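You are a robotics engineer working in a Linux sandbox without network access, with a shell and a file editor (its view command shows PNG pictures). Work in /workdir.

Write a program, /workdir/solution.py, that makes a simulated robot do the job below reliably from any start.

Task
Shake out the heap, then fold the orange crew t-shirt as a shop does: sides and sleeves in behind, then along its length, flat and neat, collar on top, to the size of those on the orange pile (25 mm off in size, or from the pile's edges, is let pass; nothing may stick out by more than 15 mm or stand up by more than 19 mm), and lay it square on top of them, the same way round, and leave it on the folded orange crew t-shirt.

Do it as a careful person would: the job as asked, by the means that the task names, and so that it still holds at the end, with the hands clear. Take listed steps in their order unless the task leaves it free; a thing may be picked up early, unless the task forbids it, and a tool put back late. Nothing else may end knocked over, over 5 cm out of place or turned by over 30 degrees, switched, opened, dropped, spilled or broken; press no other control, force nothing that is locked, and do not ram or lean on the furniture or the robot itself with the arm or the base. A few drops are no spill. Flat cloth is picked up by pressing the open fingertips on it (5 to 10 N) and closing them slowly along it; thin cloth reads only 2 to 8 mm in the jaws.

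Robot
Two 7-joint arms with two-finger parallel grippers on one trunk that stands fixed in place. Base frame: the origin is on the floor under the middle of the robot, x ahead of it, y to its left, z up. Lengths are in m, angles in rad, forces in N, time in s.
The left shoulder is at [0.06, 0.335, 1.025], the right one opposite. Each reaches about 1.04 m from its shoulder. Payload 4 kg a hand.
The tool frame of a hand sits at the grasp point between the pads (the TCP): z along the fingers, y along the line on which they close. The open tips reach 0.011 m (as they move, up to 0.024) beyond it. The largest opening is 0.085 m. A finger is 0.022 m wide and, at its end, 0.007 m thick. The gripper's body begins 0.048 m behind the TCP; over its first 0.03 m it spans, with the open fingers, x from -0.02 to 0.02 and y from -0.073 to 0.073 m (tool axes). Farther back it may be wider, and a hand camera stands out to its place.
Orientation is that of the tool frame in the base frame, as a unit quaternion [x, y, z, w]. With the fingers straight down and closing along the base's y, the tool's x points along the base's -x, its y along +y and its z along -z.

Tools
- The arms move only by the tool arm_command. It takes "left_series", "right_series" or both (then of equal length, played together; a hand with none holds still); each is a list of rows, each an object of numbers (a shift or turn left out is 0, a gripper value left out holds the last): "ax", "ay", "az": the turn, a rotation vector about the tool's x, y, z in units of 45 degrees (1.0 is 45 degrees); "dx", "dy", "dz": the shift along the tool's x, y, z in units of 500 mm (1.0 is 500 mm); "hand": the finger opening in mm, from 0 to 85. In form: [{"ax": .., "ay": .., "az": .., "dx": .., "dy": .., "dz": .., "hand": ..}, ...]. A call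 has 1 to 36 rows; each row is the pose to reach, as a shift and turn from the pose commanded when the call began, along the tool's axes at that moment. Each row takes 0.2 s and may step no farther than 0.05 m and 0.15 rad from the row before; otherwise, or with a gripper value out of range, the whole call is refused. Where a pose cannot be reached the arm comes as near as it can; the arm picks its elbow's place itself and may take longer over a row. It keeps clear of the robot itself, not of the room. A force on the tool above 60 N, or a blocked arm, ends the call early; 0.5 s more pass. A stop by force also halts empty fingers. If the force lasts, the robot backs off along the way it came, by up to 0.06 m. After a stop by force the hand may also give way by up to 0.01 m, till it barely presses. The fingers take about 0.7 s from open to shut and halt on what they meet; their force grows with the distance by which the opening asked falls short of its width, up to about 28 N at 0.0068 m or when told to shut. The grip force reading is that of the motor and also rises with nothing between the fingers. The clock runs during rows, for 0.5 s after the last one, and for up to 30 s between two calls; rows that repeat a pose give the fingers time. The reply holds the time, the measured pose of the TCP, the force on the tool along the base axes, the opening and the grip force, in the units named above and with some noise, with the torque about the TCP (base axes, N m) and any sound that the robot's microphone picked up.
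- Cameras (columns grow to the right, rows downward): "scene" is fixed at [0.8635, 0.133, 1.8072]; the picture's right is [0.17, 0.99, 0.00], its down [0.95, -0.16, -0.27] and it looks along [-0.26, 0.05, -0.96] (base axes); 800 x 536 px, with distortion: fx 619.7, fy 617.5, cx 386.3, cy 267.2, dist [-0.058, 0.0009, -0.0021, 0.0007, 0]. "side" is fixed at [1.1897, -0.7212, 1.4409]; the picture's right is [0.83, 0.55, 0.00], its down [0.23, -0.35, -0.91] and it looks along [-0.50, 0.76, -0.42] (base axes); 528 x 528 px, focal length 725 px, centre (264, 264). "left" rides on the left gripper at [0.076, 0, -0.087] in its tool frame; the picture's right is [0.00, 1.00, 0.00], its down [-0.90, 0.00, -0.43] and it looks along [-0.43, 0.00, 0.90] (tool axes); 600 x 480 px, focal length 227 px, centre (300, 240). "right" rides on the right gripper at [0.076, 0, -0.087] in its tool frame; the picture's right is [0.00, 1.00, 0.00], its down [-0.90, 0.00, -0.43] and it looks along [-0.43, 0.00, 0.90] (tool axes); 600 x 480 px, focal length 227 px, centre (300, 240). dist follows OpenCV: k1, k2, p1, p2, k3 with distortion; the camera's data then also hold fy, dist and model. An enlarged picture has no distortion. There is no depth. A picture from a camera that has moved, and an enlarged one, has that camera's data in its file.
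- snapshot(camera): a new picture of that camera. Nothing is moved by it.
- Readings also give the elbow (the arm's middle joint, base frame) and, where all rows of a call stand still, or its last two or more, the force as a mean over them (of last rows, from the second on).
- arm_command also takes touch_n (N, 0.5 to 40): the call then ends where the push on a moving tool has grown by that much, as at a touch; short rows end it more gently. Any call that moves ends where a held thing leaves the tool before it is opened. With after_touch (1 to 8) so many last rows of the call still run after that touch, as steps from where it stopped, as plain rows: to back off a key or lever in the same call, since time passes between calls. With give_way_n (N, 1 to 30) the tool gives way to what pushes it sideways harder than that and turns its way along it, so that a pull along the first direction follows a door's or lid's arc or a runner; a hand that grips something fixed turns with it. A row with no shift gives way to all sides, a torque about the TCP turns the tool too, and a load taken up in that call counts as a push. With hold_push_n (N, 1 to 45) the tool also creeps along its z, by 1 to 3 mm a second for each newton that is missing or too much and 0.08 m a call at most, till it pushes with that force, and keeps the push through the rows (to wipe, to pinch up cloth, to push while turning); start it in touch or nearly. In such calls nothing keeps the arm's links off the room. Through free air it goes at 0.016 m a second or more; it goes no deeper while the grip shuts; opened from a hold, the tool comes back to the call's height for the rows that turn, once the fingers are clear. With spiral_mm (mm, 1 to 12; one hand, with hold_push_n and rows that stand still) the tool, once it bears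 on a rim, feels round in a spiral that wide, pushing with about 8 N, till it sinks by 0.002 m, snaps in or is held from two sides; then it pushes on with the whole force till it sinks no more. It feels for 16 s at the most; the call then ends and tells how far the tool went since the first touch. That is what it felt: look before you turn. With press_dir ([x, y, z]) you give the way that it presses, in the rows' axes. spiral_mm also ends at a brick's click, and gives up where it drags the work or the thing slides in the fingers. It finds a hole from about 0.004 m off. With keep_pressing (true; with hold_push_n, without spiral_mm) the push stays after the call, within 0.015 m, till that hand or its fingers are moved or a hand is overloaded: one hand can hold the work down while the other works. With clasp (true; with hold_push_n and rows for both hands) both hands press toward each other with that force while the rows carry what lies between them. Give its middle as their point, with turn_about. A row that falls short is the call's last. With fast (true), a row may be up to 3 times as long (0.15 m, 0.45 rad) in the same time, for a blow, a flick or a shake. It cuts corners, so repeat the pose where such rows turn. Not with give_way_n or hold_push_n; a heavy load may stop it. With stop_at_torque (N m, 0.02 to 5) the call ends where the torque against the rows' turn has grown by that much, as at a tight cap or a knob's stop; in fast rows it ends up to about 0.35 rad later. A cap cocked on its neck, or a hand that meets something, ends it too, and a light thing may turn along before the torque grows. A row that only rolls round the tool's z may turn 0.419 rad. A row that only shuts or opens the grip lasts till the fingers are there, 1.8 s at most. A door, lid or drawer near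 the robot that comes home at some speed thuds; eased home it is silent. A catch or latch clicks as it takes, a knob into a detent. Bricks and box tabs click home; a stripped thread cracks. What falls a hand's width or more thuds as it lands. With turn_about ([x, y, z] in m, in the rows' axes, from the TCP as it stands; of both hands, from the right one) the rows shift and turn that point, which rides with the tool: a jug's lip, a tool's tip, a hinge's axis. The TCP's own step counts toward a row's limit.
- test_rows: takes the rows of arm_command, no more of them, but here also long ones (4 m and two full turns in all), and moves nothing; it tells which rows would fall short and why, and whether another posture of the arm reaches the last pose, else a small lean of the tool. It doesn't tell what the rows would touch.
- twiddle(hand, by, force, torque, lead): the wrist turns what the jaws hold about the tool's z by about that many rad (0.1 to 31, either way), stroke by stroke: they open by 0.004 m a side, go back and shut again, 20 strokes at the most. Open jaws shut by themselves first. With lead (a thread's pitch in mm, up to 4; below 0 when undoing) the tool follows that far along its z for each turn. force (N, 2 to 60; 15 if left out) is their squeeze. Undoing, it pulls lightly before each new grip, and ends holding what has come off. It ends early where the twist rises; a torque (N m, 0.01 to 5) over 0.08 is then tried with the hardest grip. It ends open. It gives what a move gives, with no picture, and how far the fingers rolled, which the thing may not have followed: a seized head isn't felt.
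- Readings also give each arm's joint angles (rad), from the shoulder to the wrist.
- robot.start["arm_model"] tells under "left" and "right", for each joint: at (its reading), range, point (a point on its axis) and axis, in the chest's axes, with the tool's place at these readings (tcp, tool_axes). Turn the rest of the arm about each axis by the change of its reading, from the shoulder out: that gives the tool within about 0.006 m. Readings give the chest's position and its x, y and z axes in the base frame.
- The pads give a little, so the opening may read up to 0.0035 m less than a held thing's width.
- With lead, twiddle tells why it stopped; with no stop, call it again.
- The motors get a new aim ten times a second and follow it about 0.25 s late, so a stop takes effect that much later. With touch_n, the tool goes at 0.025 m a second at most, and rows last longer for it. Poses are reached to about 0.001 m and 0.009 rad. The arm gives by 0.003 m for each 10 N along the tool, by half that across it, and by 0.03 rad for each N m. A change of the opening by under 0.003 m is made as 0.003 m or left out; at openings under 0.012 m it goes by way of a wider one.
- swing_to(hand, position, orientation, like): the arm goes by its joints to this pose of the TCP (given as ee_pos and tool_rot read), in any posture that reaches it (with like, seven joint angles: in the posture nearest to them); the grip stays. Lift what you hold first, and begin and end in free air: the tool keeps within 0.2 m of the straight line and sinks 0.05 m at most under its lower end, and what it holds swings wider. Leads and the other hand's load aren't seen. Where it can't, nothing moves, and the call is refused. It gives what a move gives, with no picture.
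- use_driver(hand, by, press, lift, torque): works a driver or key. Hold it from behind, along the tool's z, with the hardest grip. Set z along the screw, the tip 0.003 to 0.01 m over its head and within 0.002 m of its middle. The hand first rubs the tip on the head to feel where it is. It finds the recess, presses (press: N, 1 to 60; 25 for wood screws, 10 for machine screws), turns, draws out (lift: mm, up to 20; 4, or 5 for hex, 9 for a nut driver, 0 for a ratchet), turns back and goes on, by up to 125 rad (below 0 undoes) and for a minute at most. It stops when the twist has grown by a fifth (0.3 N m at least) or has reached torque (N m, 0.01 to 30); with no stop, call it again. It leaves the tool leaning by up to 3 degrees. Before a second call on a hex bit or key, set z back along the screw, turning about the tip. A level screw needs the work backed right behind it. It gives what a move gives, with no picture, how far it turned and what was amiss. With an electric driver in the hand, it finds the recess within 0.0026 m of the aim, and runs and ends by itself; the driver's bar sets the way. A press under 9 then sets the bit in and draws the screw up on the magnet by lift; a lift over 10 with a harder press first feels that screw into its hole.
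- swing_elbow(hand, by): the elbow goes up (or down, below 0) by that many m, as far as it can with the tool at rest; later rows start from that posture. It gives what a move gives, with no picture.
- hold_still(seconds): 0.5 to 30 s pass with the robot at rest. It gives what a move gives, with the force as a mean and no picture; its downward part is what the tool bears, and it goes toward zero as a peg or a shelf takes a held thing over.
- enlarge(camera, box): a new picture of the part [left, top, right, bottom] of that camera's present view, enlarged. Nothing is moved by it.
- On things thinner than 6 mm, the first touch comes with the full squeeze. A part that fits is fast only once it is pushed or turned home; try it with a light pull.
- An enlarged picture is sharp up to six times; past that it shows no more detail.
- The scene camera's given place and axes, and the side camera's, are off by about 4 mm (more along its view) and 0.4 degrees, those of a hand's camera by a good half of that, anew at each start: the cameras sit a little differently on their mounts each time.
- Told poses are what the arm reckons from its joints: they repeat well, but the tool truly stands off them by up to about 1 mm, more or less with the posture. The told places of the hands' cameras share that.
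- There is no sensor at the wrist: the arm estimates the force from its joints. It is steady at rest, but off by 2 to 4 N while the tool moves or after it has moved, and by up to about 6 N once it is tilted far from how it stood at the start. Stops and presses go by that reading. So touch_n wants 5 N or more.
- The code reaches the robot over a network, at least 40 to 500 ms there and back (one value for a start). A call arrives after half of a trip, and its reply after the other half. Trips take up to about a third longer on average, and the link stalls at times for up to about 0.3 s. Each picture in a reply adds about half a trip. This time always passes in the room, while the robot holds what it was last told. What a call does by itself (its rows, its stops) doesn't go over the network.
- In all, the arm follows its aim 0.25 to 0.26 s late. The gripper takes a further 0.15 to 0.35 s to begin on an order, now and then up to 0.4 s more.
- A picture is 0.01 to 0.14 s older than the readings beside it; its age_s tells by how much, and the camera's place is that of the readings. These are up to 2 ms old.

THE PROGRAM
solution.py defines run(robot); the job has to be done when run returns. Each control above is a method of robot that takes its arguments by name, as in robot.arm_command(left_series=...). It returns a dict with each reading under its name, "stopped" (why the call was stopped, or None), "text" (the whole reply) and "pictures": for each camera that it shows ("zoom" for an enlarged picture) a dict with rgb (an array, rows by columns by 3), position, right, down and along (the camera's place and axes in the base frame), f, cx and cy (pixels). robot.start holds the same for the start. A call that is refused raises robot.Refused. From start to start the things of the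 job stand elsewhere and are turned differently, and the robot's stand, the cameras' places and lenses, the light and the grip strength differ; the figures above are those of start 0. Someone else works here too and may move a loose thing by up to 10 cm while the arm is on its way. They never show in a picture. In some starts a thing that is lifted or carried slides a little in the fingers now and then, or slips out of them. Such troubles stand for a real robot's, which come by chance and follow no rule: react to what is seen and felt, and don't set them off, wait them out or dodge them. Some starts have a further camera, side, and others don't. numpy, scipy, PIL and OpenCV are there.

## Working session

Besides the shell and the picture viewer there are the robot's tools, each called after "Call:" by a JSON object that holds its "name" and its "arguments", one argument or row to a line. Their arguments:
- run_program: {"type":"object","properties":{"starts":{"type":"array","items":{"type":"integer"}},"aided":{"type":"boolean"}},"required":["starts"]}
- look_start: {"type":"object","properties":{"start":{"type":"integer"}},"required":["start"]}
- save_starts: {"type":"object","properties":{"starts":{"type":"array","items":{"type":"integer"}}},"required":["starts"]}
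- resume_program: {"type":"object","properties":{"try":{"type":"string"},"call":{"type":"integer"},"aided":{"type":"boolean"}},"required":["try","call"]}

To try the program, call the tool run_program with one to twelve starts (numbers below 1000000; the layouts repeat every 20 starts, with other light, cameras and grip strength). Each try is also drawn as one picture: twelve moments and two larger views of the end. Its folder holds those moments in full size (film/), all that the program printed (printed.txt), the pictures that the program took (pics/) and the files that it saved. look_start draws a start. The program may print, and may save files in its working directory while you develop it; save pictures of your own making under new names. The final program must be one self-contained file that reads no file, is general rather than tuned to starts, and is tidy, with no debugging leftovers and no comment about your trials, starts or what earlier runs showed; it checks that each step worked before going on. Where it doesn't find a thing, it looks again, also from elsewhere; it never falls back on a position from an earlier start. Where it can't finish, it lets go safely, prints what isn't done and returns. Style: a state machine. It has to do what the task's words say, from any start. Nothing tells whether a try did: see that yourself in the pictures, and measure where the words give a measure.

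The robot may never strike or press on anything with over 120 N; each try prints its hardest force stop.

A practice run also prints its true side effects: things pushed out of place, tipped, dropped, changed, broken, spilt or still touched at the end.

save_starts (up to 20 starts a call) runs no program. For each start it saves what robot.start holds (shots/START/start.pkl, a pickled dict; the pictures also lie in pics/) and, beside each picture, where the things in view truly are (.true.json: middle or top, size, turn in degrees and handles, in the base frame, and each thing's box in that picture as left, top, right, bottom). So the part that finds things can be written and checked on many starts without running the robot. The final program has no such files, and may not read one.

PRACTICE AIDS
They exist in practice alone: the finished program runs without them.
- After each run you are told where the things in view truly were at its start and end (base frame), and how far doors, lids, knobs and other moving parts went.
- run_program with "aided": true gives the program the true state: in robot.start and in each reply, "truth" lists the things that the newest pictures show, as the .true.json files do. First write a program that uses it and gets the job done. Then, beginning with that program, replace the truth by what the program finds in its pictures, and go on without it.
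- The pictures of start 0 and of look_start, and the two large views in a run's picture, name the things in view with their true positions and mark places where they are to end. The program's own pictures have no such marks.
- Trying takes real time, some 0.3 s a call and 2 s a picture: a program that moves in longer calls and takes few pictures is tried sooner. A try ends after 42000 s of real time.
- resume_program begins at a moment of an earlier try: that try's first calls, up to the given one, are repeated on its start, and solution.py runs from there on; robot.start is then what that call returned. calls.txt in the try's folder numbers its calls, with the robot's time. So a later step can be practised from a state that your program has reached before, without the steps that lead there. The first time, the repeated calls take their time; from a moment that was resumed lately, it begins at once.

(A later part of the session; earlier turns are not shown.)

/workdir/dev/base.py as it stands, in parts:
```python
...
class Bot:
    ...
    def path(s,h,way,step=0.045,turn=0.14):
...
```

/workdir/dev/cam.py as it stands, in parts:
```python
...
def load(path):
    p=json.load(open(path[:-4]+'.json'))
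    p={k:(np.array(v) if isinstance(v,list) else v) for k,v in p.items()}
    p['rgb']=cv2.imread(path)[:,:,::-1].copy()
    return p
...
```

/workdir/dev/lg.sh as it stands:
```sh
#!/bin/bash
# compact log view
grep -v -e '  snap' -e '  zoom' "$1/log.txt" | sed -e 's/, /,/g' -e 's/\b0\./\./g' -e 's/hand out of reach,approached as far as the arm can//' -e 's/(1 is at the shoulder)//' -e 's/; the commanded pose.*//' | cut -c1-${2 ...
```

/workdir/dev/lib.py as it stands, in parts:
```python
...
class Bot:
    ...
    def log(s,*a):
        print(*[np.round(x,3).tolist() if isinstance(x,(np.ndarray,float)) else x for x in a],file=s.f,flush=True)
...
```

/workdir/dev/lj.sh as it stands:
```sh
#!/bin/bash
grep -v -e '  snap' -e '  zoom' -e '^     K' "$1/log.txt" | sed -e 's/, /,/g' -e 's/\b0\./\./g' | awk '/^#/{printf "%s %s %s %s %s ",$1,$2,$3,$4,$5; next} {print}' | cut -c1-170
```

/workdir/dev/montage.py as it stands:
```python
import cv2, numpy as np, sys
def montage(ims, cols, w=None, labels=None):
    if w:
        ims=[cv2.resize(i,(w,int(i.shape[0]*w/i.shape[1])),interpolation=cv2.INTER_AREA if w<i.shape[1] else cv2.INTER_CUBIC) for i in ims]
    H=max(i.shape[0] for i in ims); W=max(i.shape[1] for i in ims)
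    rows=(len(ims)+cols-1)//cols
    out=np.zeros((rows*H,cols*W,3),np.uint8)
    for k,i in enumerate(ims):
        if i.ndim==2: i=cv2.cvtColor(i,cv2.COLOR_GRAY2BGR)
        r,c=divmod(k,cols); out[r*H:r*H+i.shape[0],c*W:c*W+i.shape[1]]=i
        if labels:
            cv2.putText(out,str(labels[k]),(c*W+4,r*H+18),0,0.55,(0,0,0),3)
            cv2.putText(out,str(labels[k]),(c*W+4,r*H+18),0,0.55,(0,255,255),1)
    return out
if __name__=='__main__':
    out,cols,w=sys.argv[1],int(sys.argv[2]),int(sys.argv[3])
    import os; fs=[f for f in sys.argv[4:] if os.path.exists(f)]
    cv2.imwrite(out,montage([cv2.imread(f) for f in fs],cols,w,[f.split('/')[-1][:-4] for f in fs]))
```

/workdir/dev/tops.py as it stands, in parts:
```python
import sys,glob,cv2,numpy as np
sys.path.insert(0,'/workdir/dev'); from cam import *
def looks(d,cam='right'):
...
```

View /workdir/view/a.png

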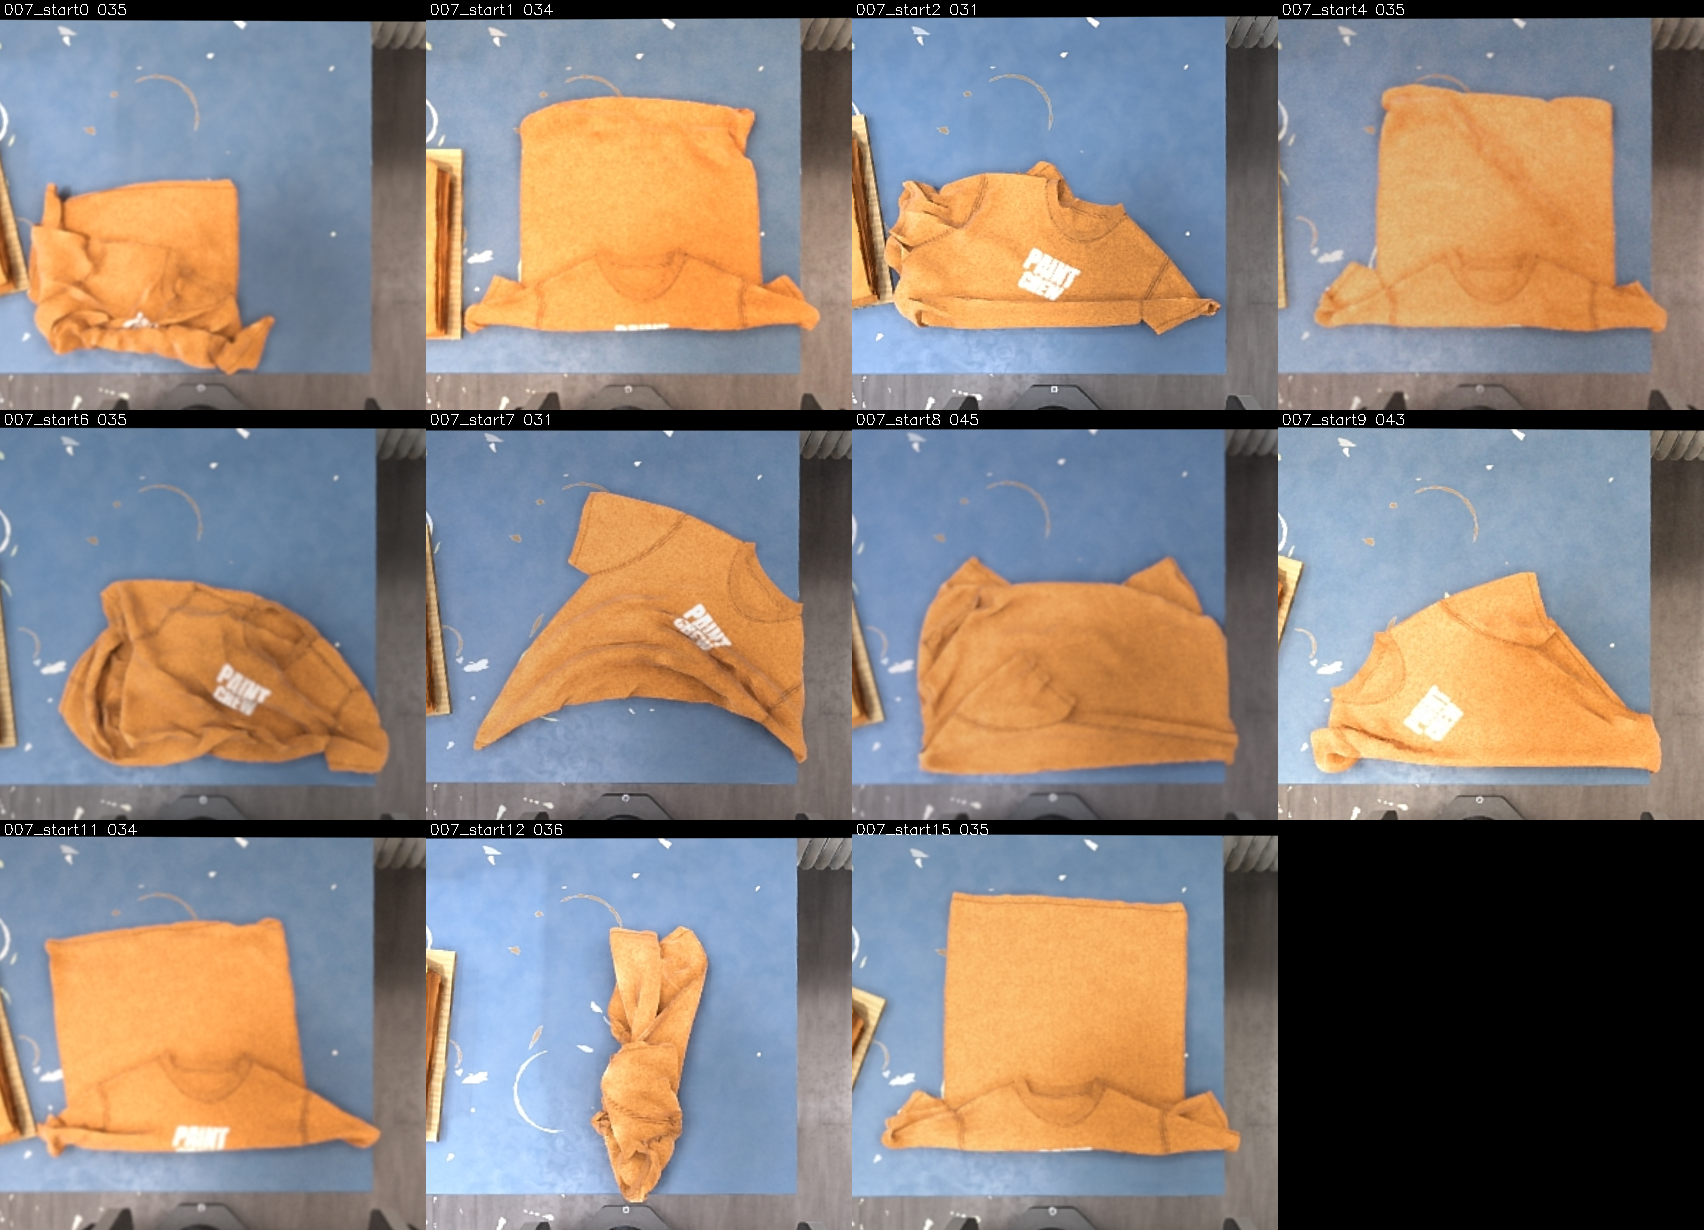

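View /workdir/view/b.png

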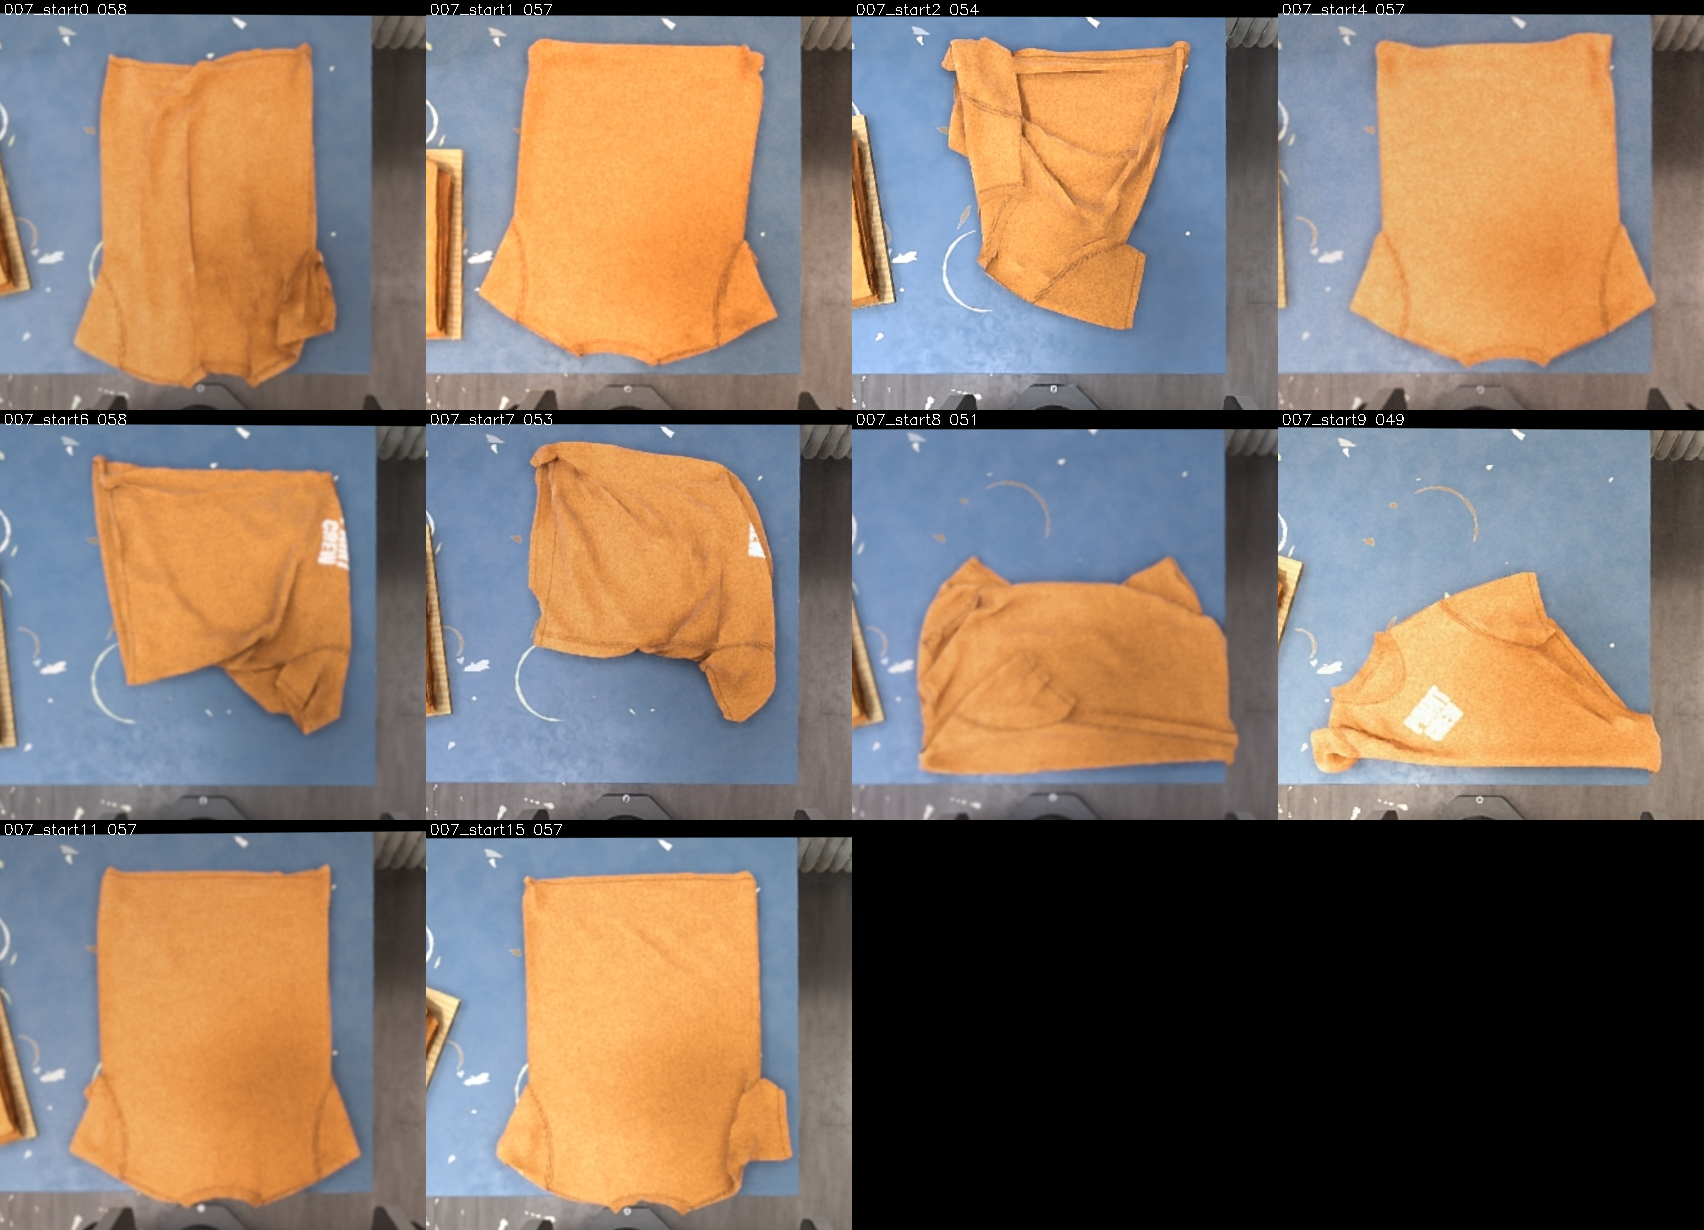

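```bash
cd /workdir && P=runs/007_start15/pics; python3 dev/montage.py view/a.png 3 600 $P/060_zoom.png $P/067_scene.png $P/068_left.png $P/069_right.png $P/071_scene.png $P/078_scene.png $P/079_right.png $P/080_left.png $P/088_zoom.png; dev/lg.sh runs/007_start15 220 | grep -v '^     J' | sed -n 1,200p | tail -62
```

```text
     K [[.999,.084,.743],[.975,-.362,.741],[.518,-.469,.749],[.509,.223,.767],[.621,-.115,.746]] .76 .772
#24 look[5] t 72.2 wall 3085 L [.489,.14,1.29] 85.2 .0 [-.3,1.6,1.0] R [.49,-.198,1.289] 84.8 .0 [2.9,.1,2.4]
     K [[.999,.084,.743],[.975,-.362,.741],[.518,-.469,.749],[.509,.223,.767],[.621,-.115,.746]] .76 .772
#29 hem over[11] t 76.8 wall 3119 L [.989,.064,.751] 45.2 .1 [-.4,1.9,-1.4] R [.964,-.342,.746] 44.9 .1 [-.3,.1,1.2]
     K [[1.003,.097,.742],[.975,-.362,.741],[.518,-.469,.749],[.509,.223,.767],[.621,-.115,.746]] .76 .772
#30 hem pinch[6] t 85.5 wall 3516 L [.992,.06,.751] 7.1 4.1 [-1.1,1.5,6.9] R [.965,-.339,.748] 5.6 3.9 [-.5,1.7,7.0]
     K [[1.004,.067,.741],[.979,-.354,.747],[.52,-.467,.748],[.509,.223,.767],[.621,-.115,.746]] .74 .772
#33 hem up[9] t 90.1 wall 3697 L [.633,.069,1.495] 3.6 20.3 [-1.3,2.0,-.1] R [.62,-.329,1.497] 4.8 1.7 [.2,.5,5.6]
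     K [[.653,.073,1.487],[.633,-.342,1.502],[.66,-.349,.949],[.653,.09,.938],[.613,-.134,.845]] .09 1.516
#35 taut[14] t 92.3 wall 3771 L [.633,.084,1.494] 3.6 20.3 [-1.7,.2,-.2] R [.62,-.343,1.497] 3.6 20.5 [-.4,3.7,5.4]
     ! stopped in row 6 (right hand): the force on the tool changed by as much as was asked
     K [[.652,.087,1.486],[.634,-.356,1.501],[.607,-.368,.947],[.611,.112,.938],[.625,-.132,.853]] .09 1.516
half .206
#36 ease[1] t 93.2 wall 3802 L [.634,.078,1.494] 3.6 20.9 [-1.3,1.2,.0] R [.62,-.337,1.496] 3.6 20.9 [1.3,.7,2.7]
     K [[.653,.081,1.487],[.634,-.35,1.5],[.616,-.36,.945],[.636,.112,.938],[.609,-.132,.848]] .09 1.515
#37 shake[9] t 95.8 wall 3901 L [.633,.078,1.495] 3.6 20.6 [-.9,1.0,-1.4] R [.62,-.337,1.497] 3.6 20.9 [.4,.7,5.6]
     K [[.653,.081,1.487],[.633,-.35,1.502],[.579,-.347,.946],[.581,.131,.938],[.56,-.134,.854]] .12 1.517
#40 lay[23] t 102.3 wall 4126 L [1.022,.077,.765] 3.6 21.1 [-1.7,.7,1.0] R [1.021,-.34,.764] 3.6 21.1 [-.5,.6,3.8]
     K [[1.039,.084,.757],[1.033,-.353,.768],[.472,-.409,.751],[.463,.138,.747],[.386,-.144,.73]] .89 .784
#42 let go[5] t 104.4 wall 4183 L [1.003,.073,.859] 45.2 .1 [-.4,1.5,3.8] R [1.0,-.34,.845] 45.2 .0 [-.1,.0,2.7]
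     K [[1.036,.098,.742],[1.039,-.352,.743],[.473,-.409,.751],[.463,.138,.747],[.387,-.144,.729]] .9 .783
#43 look[6] t 107.3 wall 4193 L [.492,.137,1.283] 85.2 .1 [.6,1.3,.2] R [.489,-.201,1.287] 85.2 .1 [2.6,1.4,-.9]
     K [[1.036,.098,.742],[1.039,-.352,.743],[.473,-.409,.751],[.463,.138,.747],[.387,-.144,.729]] .9 .783
frame [1.038,-.127] [-1.0,-.026] L .651 keys [[-.004,.225],[.004,-.225],[.572,-.267],[.567,.28],[.651,.0]]
#49 clear[4] t 111.6 wall 4209 L [.547,.121,.941] 85.2 .0 [-.2,.8,.0] R [.549,-.377,.94] 85.2 .1 [.6,1.1,1.9]
     K [[1.036,.098,.742],[1.039,-.352,.743],[.473,-.409,.751],[.463,.138,.747],[.387,-.144,.729]] .9 .783
#50 side over[9] t 115.2 wall 4253 L [.964,.081,.75] 45.2 .1 [-.5,1.9,.6] R [.489,.119,.752] 45.2 .4 [1.4,-1.1,3.9]
     K [[1.036,.098,.742],[1.039,-.352,.743],[.473,-.409,.751],[.463,.137,.742],[.387,-.144,.729]] .9 .783
#51 side pinch[6] t 122.9 wall 4593 L [.966,.077,.749] 6.8 5.2 [-2.0,.9,6.9] R [.491,.119,.751] 7.7 5.4 [1.0,-1.0,6.9]
     K [[1.028,.113,.742],[1.039,-.351,.745],[.478,-.409,.751],[.473,.127,.749],[.386,-.141,.737]] .9 .782
#52 side arc[10] t 125.7 wall 4728 L [.968,-.046,.753] 6.8 4.9 [-1.6,3.1,5.9] R [.493,-.111,.756] 6.8 3.4 [1.9,2.0,5.6]
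     K [[1.026,-.006,.76],[1.038,-.351,.745],[.478,-.409,.751],[.475,-.105,.758],[.387,-.142,.736]] .7 .782
#56 side off[5] t 129.6 wall 4887 L [.969,-.048,.855] 34.8 .1 [-2.7,1.9,4.1] R [.493,-.111,.846] 34.8 .1 [1.2,.6,2.3]
     K [[1.031,-.008,.756],[1.038,-.351,.745],[.478,-.409,.751],[.47,-.092,.761],[.386,-.141,.737]] .7 .782
#58 clear[4] t 133.1 wall 4911 L [.548,.119,.928] 34.8 .0 [.5,1.0,.7] R [.551,-.379,.94] 34.8 .2 [1.8,-.6,1.0]
     K [[1.031,-.008,.756],[1.038,-.351,.745],[.478,-.409,.751],[.47,-.092,.761],[.386,-.141,.737]] .7 .782
#59 side over[9] t 136.8 wall 4956 L [.498,-.388,.751] 44.9 .1 [-2.9,-.6,-.8] R [.976,-.336,.751] 44.9 .1 [.1,-.5,4.1]
     K [[1.031,-.008,.756],[1.038,-.351,.745],[.478,-.409,.75],[.47,-.092,.761],[.386,-.141,.737]] .7 .782
#60 side pinch[6] t 145.6 wall 5283 L [.501,-.39,.749] 3.2 20.9 [-.7,1.2,7.1] R [.977,-.336,.749] 7.1 3.4 [.3,1.3,7.3]
     K [[1.036,-.024,.756],[1.029,-.357,.742],[.502,-.402,.748],[.474,-.092,.761],[.387,-.14,.74]] .69 .781
#61 side arc[9] t 148.3 wall 5384 L [.49,-.183,.755] 2.7 20.5 [-1.9,-2.1,2.3] R [.97,-.21,.753] 4.1 20.4 [.2,-1.0,5.5]
     K [[1.036,-.024,.756],[1.002,-.247,.757],[.491,-.194,.754],[.474,-.092,.761],[.387,-.139,.741]] .51 .778
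#65 side off[5] t 152.3 wall 5503 L [.489,-.183,.842] 34.8 .1 [-1.6,.4,.3] R [.971,-.21,.843] 35.2 .0 [.0,-2.3,4.0]
     K [[1.036,-.026,.756],[1.009,-.253,.758],[.479,-.191,.759],[.476,-.091,.761],[.392,-.14,.753]] .5 .778
#67 look[6] t 156.9 wall 5517 L [.491,.141,1.29] 85.2 .0 [.6,.9,1.2] R [.491,-.2,1.289] 85.2 .0 [.2,-.2,1.5]
     K [[1.036,-.026,.756],[1.009,-.253,.758],[.479,-.191,.759],[.476,-.091,.761],[.392,-.14,.753]] .5 .778
#73 top over[8] t 161.5 wall 5548 L [.422,-.02,.749] 45.2 .1 [.2,-.7,1.8] R [.428,-.265,.749] 45.2 .1 [.0,-.6,-.1]
     K [[1.036,-.026,.756],[1.009,-.253,.758],[.479,-.191,.759],[.476,-.091,.76],[.392,-.139,.752]] .51 .778
#74 top pinch[6] t 170.8 wall 5834 L [.423,-.022,.745] 6.8 4.2 [-1.0,-1.5,7.2] R [.431,-.265,.744] 6.5 6.4 [.9,.8,7.1]
     K [[1.035,-.027,.756],[1.006,-.256,.755],[.479,-.188,.766],[.476,-.089,.76],[.397,-.139,.744]] .5 .778
#77 peel[11] t 174.7 wall 5945 L [.703,-.022,1.438] 2.0 20.7 [-.5,3.4,-.5] R [.702,-.262,1.439] 4.4 20.5 [1.5,.4,2.4]
     K [[.679,.002,.85],[.681,-.318,.877],[.774,-.219,1.325],[.767,-.015,1.307],[.688,-.152,1.422]] .15 1.468
#80 over[8] t 178.6 wall 6040 L [.806,.518,1.425] 2.0 20.8 [-1.7,2.4,.3] R [.721,.29,1.428] 4.4 20.2 [-1.0,-.8,5.1]
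     K [[.849,.528,.839],[.744,.195,.864],[.777,.331,1.32],[.848,.492,1.278],[.743,.403,1.408]] .1 1.457
#83 down[12] t 183.2 wall 6151 L [.528,.629,1.13] 2.0 20.7 [-.9,.6,.5] R [.44,.398,1.129] 4.4 21.1 [.4,.4,4.6]
     K [[.824,.539,.755],[.629,.254,.742],[.505,.443,1.005],[.581,.604,.966],[.466,.514,1.104]] .35 1.155
#86 fold[13] t 188.0 wall 6321 L [.832,.508,.811] 2.0 21.0 [-1.0,1.0,.2] R [.746,.28,.811] 4.1 21.6 [2.1,-1.8,5.3]
     K [[.824,.541,.756],[.629,.254,.742],[.708,.325,.793],[.776,.532,.795],[.762,.398,.823]] .34 .856
#91 off[6] t 192.5 wall 6512 L [.814,.515,.911] 39.9 .0 [-1.4,.5,1.2] R [.726,.289,.911] 39.9 .2 [1.1,-.7,2.7]
     K [[.824,.541,.756],[.629,.254,.742],[.707,.324,.794],[.777,.532,.796],[.767,.392,.806]] .35 .841
#92 see[4] t 195.1 wall 6524 L [.5,.44,1.151] 84.8 .1 [.7,.6,.1] R [.599,-.1,1.099] 84.8 .0 [1.3,.9,5.5]
     K [[.824,.541,.756],[.629,.254,.742],[.707,.324,.794],[.777,.532,.796],[.767,.392,.806]] .35 .841
```

View /workdir/view/a.png

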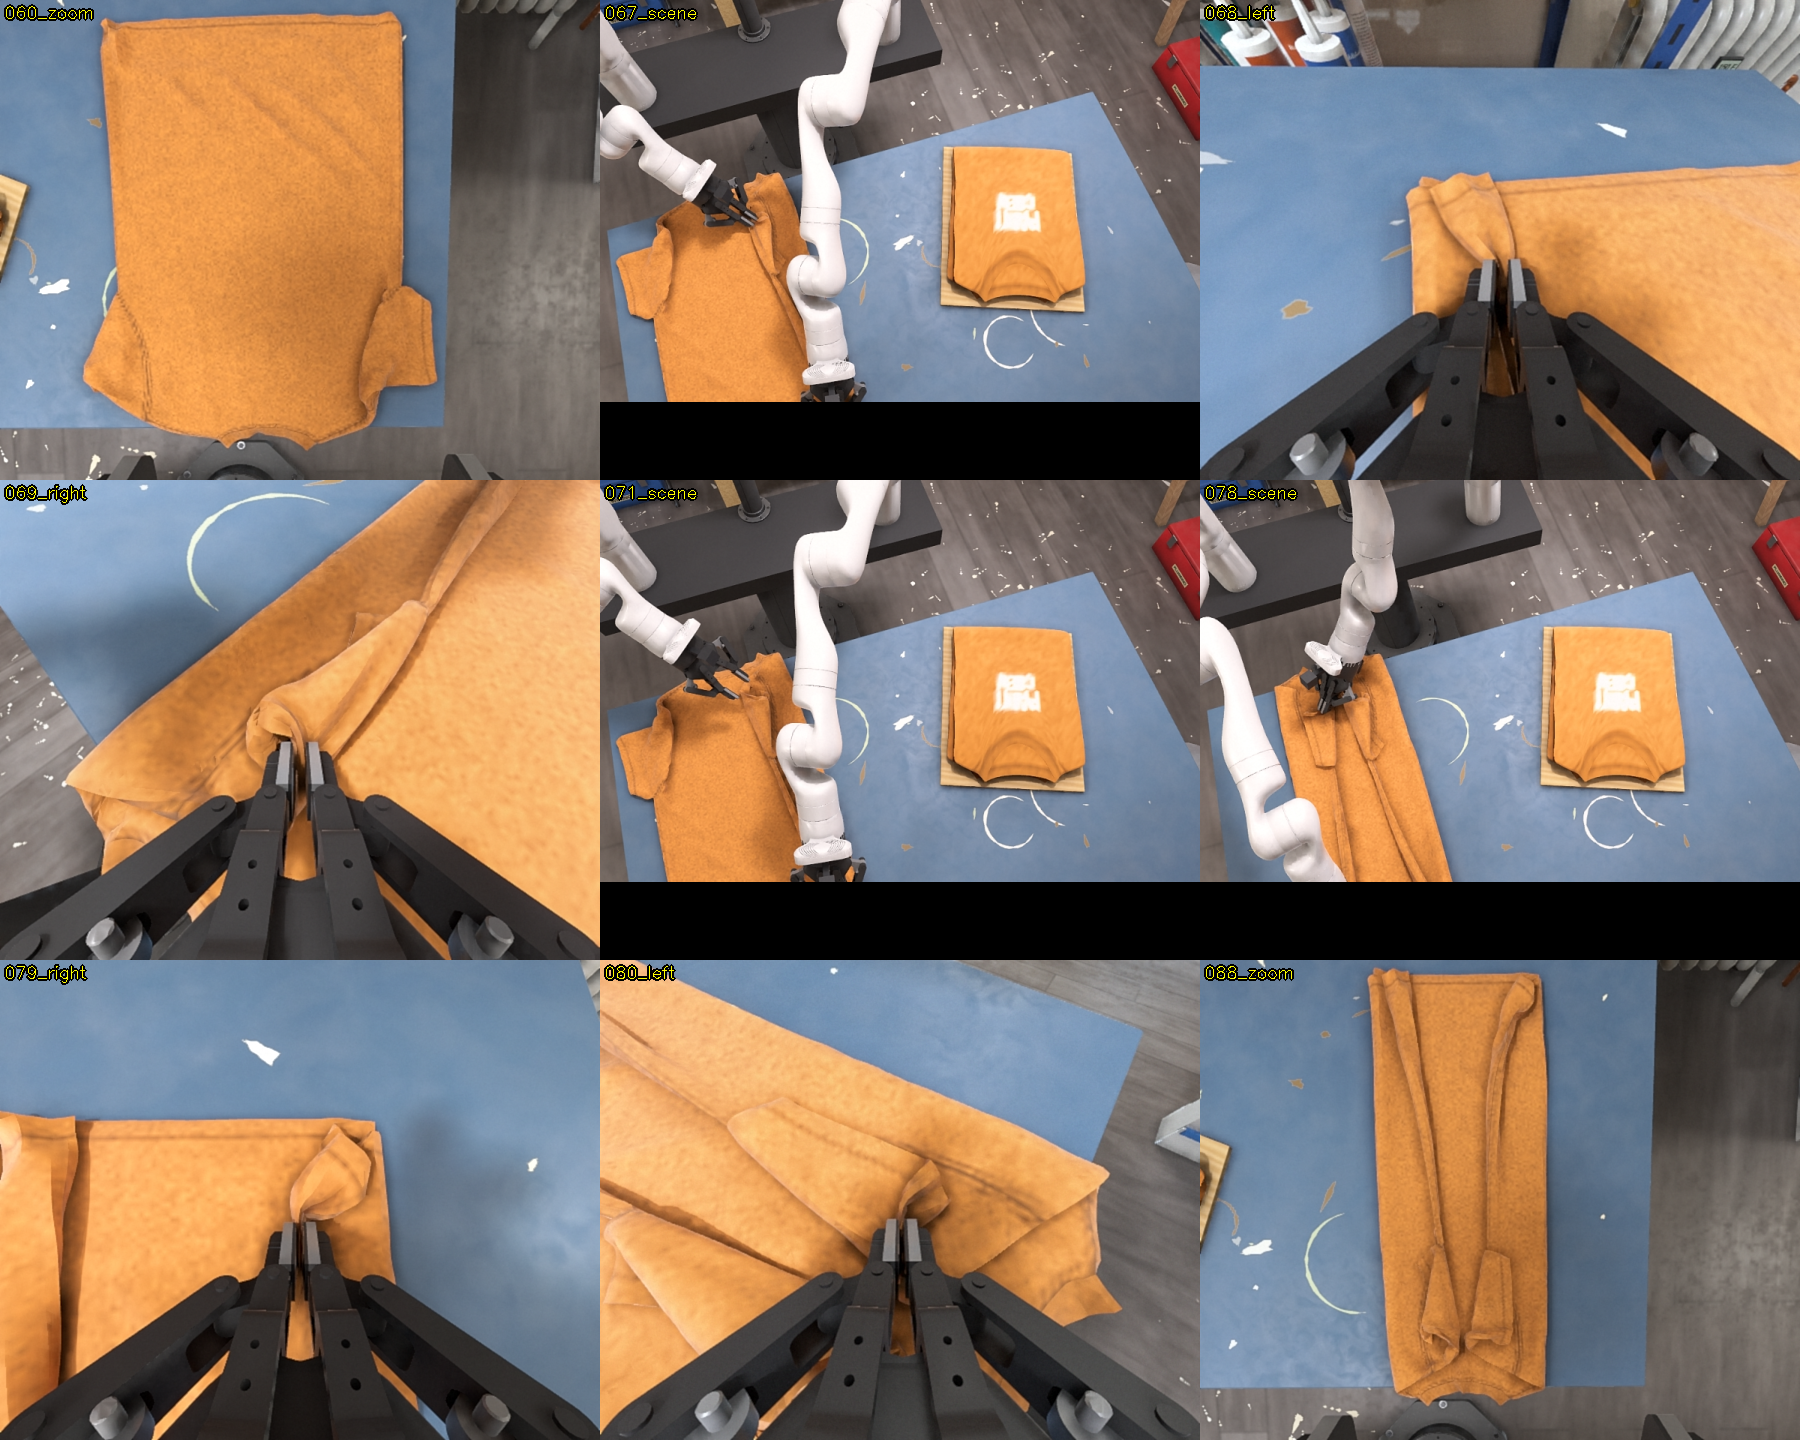

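View /workdir/view/c.png

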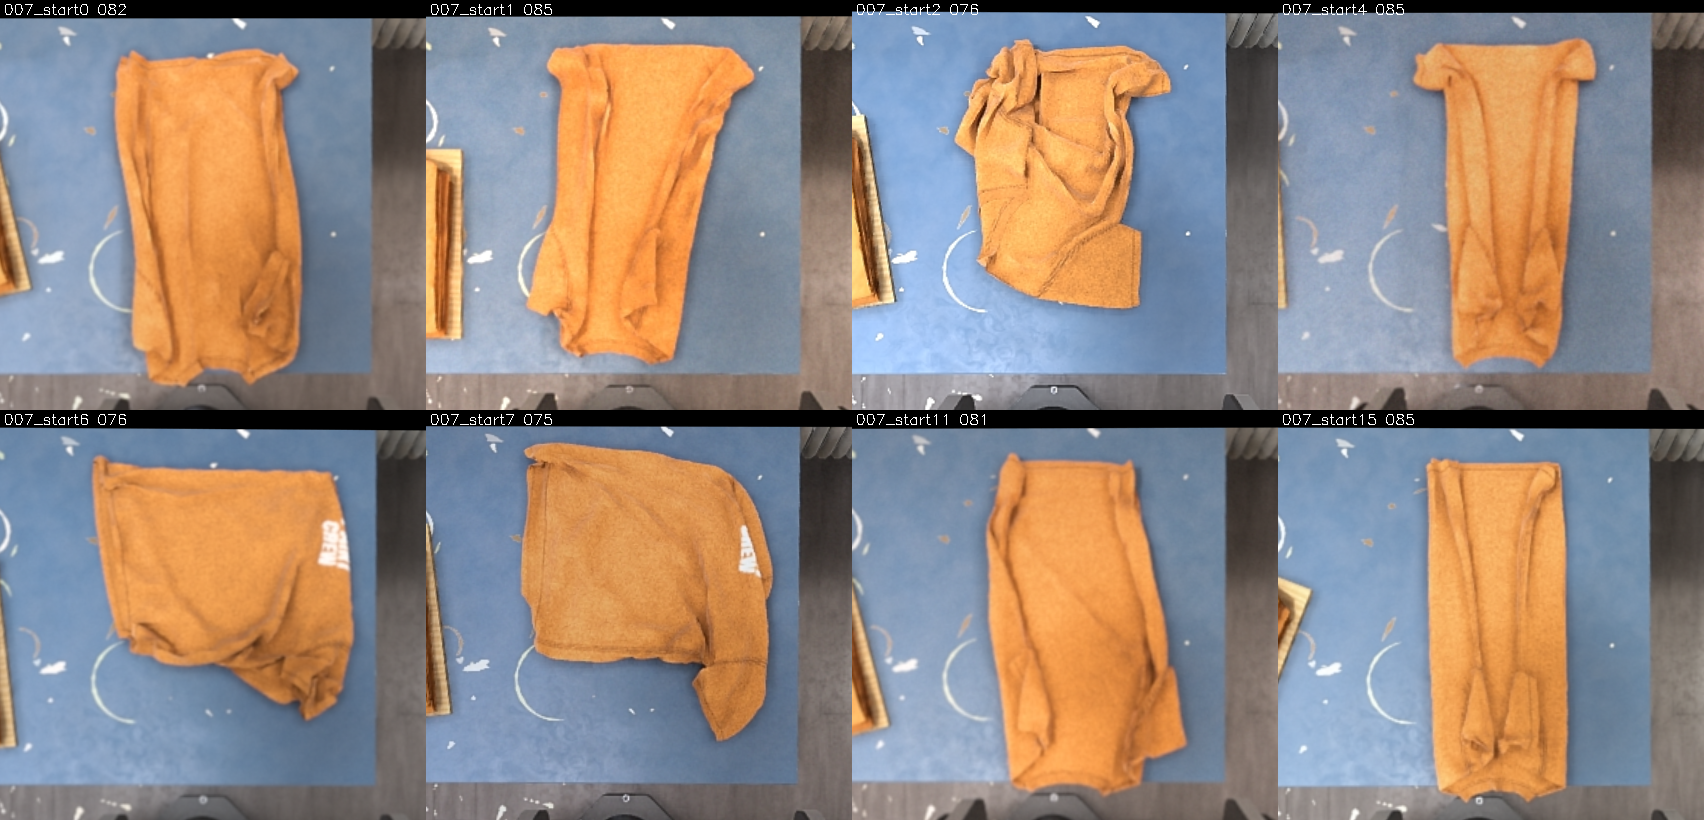

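```bash
cd /workdir && cat > dev/keys.py <<'EOF'
import sys,re,json,glob,cv2,numpy as np
sys.path.insert(0,'/workdir/dev'); from cam import *
def keys_at(d,n):
    """true key points at the time of picture number n"""
    K=None; k=0; first=len(glob.glob(d+'/pics/000_*.png'))
    for line in open(d+'/log.txt'):
        if line.startswith('     K'): K=np.array(json.loads(line[7:line.index(']]')+2])); tail=line[line.index(']]')+2:]
        if line.startswith('  snap') or line.startswith('  zoom'):
            c=int(line.split()[-1])
            last=(K,tail)
            out.append((c,K,tail)) if False else None
            yield c,line.split()[1],K,tail
if __name__=='__main__':
    ims=[]
    for a in sys.argv[2:]:
        d,n=a.split(':'); d='runs/'+d
        fs=[f for f in sorted(glob.glob(d+'/pics/*.png')) if not f.split('/')[-1].startswith('000')]
        ks=list(keys_at(d,0)); i=[int(f.split('/')[-1][:3]) for f in fs].index(int(n))
        p=load(fs[i]); K=ks[i][2]; res=0.0012
        im=top(p,0.745,0.33,1.13,-0.52,0.28,res)[:,:,::-1].copy()
        for j,k in enumerate(K):
            c=(int((0.28-k[1])/res),int((1.13-k[0])/res)); cv2.circle(im,c,4,(255,0,0),-1); cv2.putText(im,'%d %.3f'%(j,k[2]),c,0,0.5,(0,0,0),1)
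        cv2.putText(im,a+ks[i][3].strip(),(3,14),0,0.5,(255,255,255),1); ims.append(im)
    ims+=[np.zeros_like(ims[0])]*(-len(ims)%3)
    cv2.imwrite(sys.argv[1],np.vstack([np.hstack(ims[i:i+3]) for i in range(0,len(ims),3)]))
EOF
python3 dev/keys.py view/a.png 007_start7:31 007_start2:54 007_start15:60 007_start4:60 007_start11:60 007_start1:60
```

```text
(no output)
```

View /workdir/view/a.png

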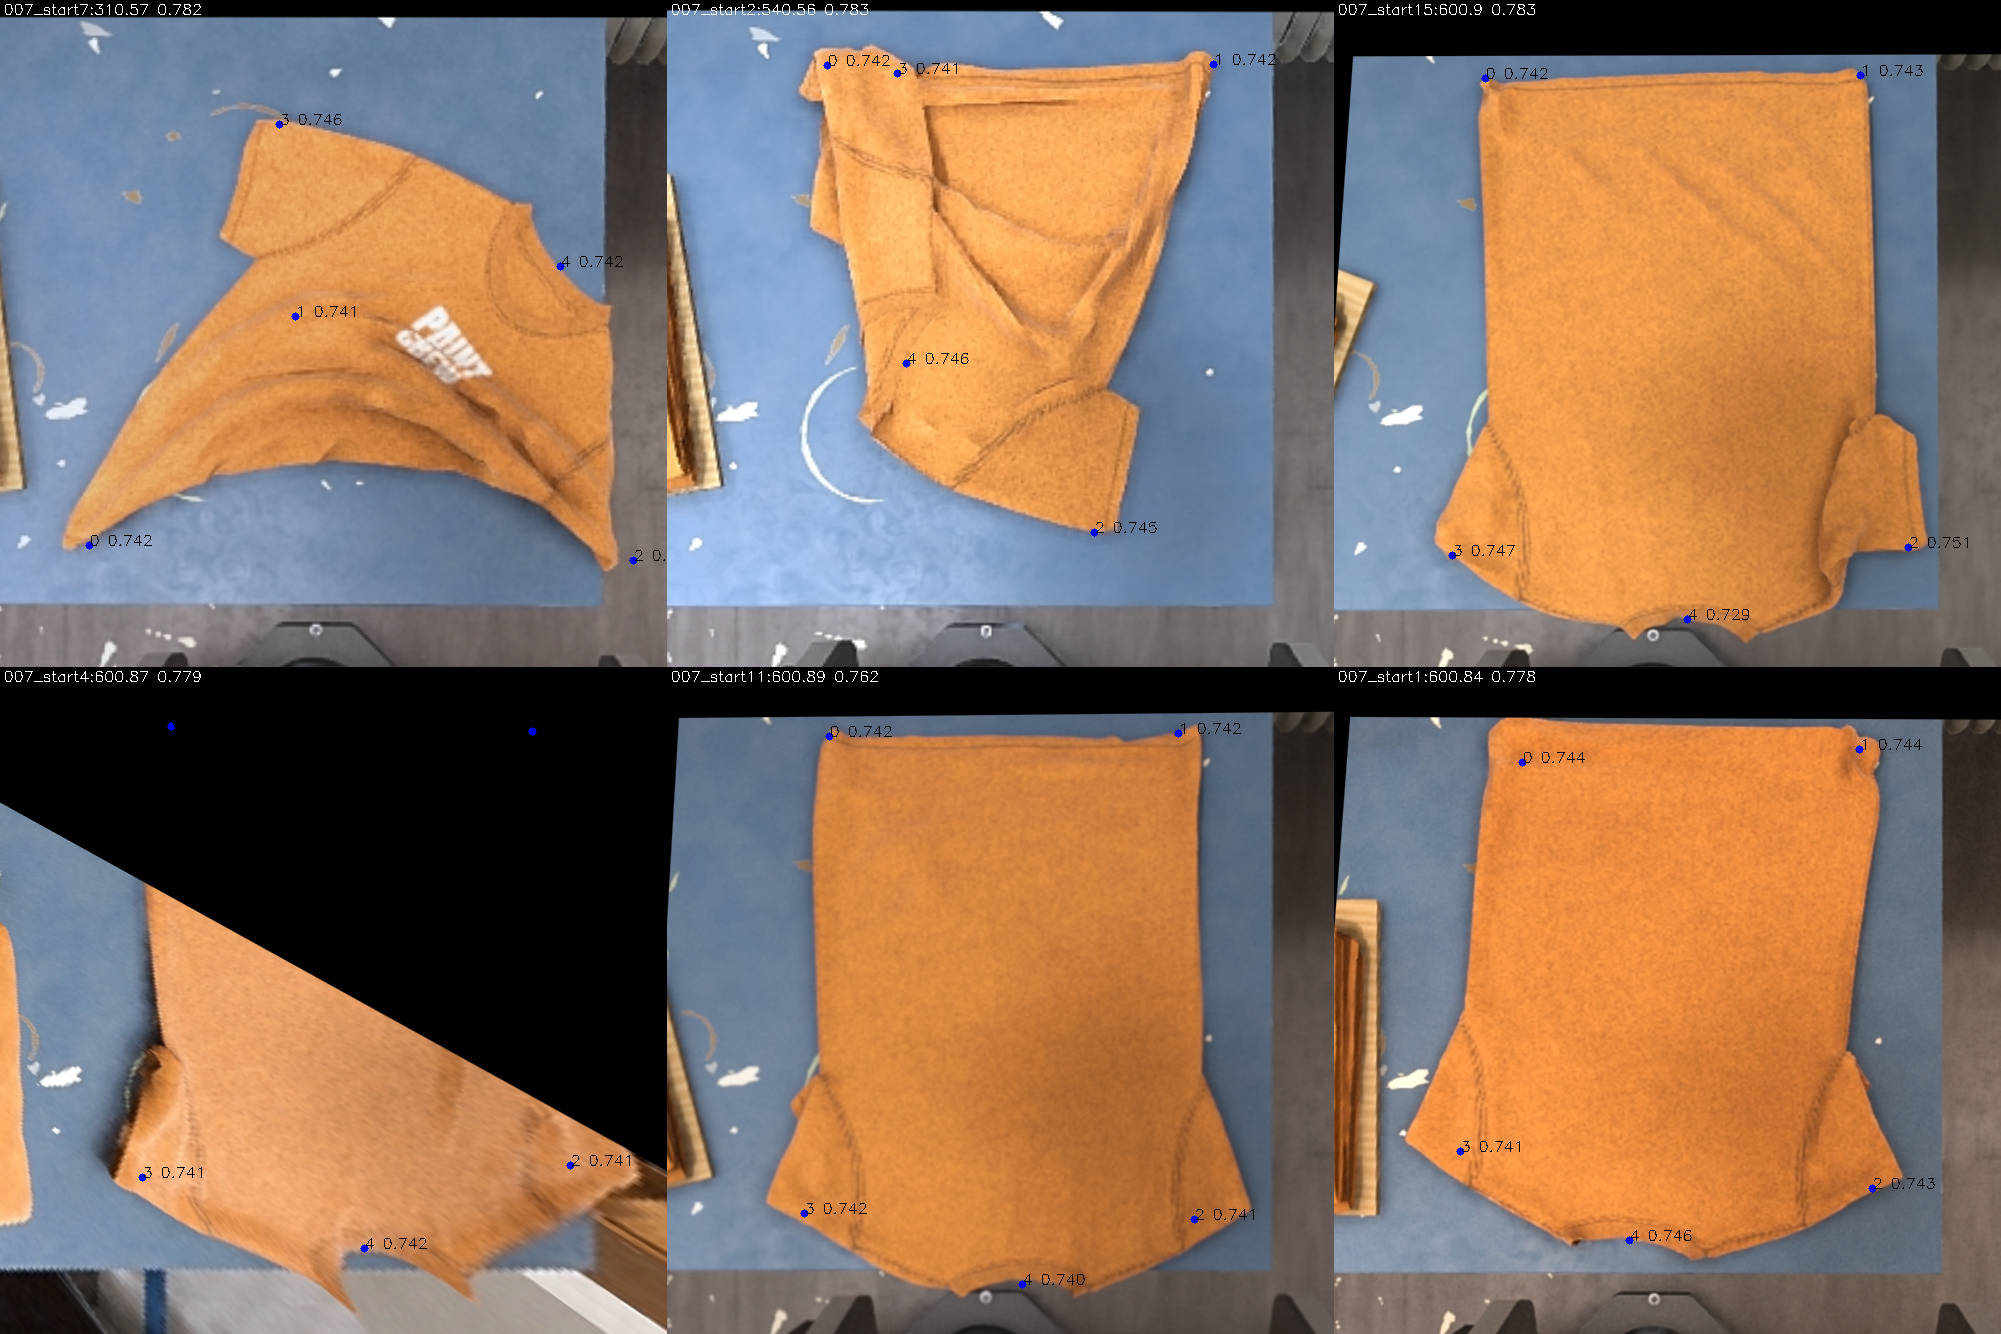

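```bash
cd /workdir && cat > /tmp/r.py <<'EOF'
import json,glob,numpy as np
for k in range(20):
    P=None
    for f in glob.glob(f'shots/{k}/pics/*.true.json'):
        t=json.load(open(f))
        for o in (t if isinstance(t,list) else t.get('things',[])):
            if o['name']=='orange pile': P=o
    if not P: print(k,None); continue
    c=np.array(P['top']); a=np.radians(P['yaw']+90); u=np.array([np.cos(a),np.sin(a),0]); v=np.array([-u[1],u[0],0])
    S=np.array([0.06,-0.335,1.025])
    r=lambda s,t:np.linalg.norm(c+s*u+t*v+[0,0,0.03]-S)
    cs=[c+s*0.19*u+t*0.155*v for s in(-1,1) for t in (-1,1)]
    print(k,c,round(np.degrees(a)),'reach grip %.3f  inner %.3f  tip %.3f'%(r(0.115,-0.13),r(0.09,-0.13),r(0.17,-0.125)),'near right',cs[0][:2].round(2),'far right',cs[2][:2].round(2))
EOF
python3 /tmp/r.py; python3 - <<'EOF'
import sys,glob,cv2,numpy as np
sys.path.insert(0,'/workdir/dev'); from cam import *
ims=[]
for k in (0,1,2,4,6,7):
    d=f'/workdir/runs/007_start{k}/pics/'
    for c in ('left','right'):
        f=sorted(glob.glob(d+'00[1-9]_%s.png'%c))[0]; p=load(f)
        ims.append(top(p,0.745,0.45,0.87,-0.21,0.21,0.0014)[:,:,::-1])
cv2.imwrite('/workdir/view/a.png',np.vstack([np.hstack(ims[i:i+6]) for i in (0,6)]))
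EOF
```

```text
0 [0.72  0.431 0.785] 14 reach grip 1.065  inner 1.043  tip 1.116 near right [0.57 0.23] far right [0.94 0.33]
1 [0.661 0.387 0.785] 0 reach grip 0.952  inner 0.934  tip 0.997 near right [0.47 0.23] far right [0.85 0.23]
2 [0.708 0.397 0.785] 9 reach grip 1.021  inner 1.000  tip 1.070 near right [0.54 0.21] far right [0.92 0.27]
3 [0.663 0.452 0.785] 3 reach grip 1.005  inner 0.986  tip 1.050 near right [0.48 0.29] far right [0.86 0.31]
4 [0.713 0.45  0.785] 4 reach grip 1.043  inner 1.023  tip 1.089 near right [0.53 0.28] far right [0.91 0.31]
5 [0.717 0.396 0.785] 5 reach grip 1.015  inner 0.995  tip 1.064 near right [0.54 0.23] far right [0.92 0.26]
6 [0.65  0.444 0.785] 6 reach grip 0.999  inner 0.979  tip 1.045 near right [0.48 0.27] far right [0.86 0.31]
7 [0.708 0.422 0.785] 7 reach grip 1.030  inner 1.010  tip 1.079 near right [0.54 0.25] far right [0.92 0.29]
8 [0.673 0.426 0.785] 15 reach grip 1.030  inner 1.008  tip 1.081 near right [0.53 0.23] far right [0.9  0.33]
9 [0.708 0.452 0.785] -17 reach grip 0.979  inner 0.966  tip 1.012 near right [0.48 0.36] far right [0.84 0.25]
10 [0.639 0.456 0.785] 0 reach grip 0.981  inner 0.964  tip 1.024 near right [0.45 0.3 ] far right [0.83 0.3 ]
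11 [0.658 0.425 0.785] 15 reach grip 1.018  inner 0.997  tip 1.069 near right [0.51 0.23] far right [0.88 0.32]
12 [0.711 0.407 0.785] -6 reach grip 0.985  inner 0.968  tip 1.027 near right [0.51 0.27] far right [0.88 0.23]
13 [0.696 0.407 0.785] 11 reach grip 1.024  inner 1.002  tip 1.073 near right [0.54 0.22] far right [0.91 0.29]
14 [0.715 0.419 0.785] -12 reach grip 0.978  inner 0.963  tip 1.016 near right [0.5  0.31] far right [0.87 0.23]
15 [0.671 0.441 0.785] -21 reach grip 0.934  inner 0.923  tip 0.963 near right [0.44 0.36] far right [0.79 0.23]
16 [0.707 0.412 0.785] 12 reach grip 1.038  inner 1.016  tip 1.088 near right [0.55 0.22] far right [0.93 0.3 ]
17 [0.648 0.423 0.785] 7 reach grip 0.986  inner 0.966  tip 1.034 near right [0.48 0.25] far right [0.86 0.29]
18 [0.637 0.4   0.785] 12 reach grip 0.978  inner 0.957  tip 1.028 near right [0.48 0.21] far right [0.86 0.29]
19 [0.642 0.444 0.785] 1 reach grip 0.978  inner 0.960  tip 1.022 near right [0.45 0.29] far right [0.83 0.29]
```

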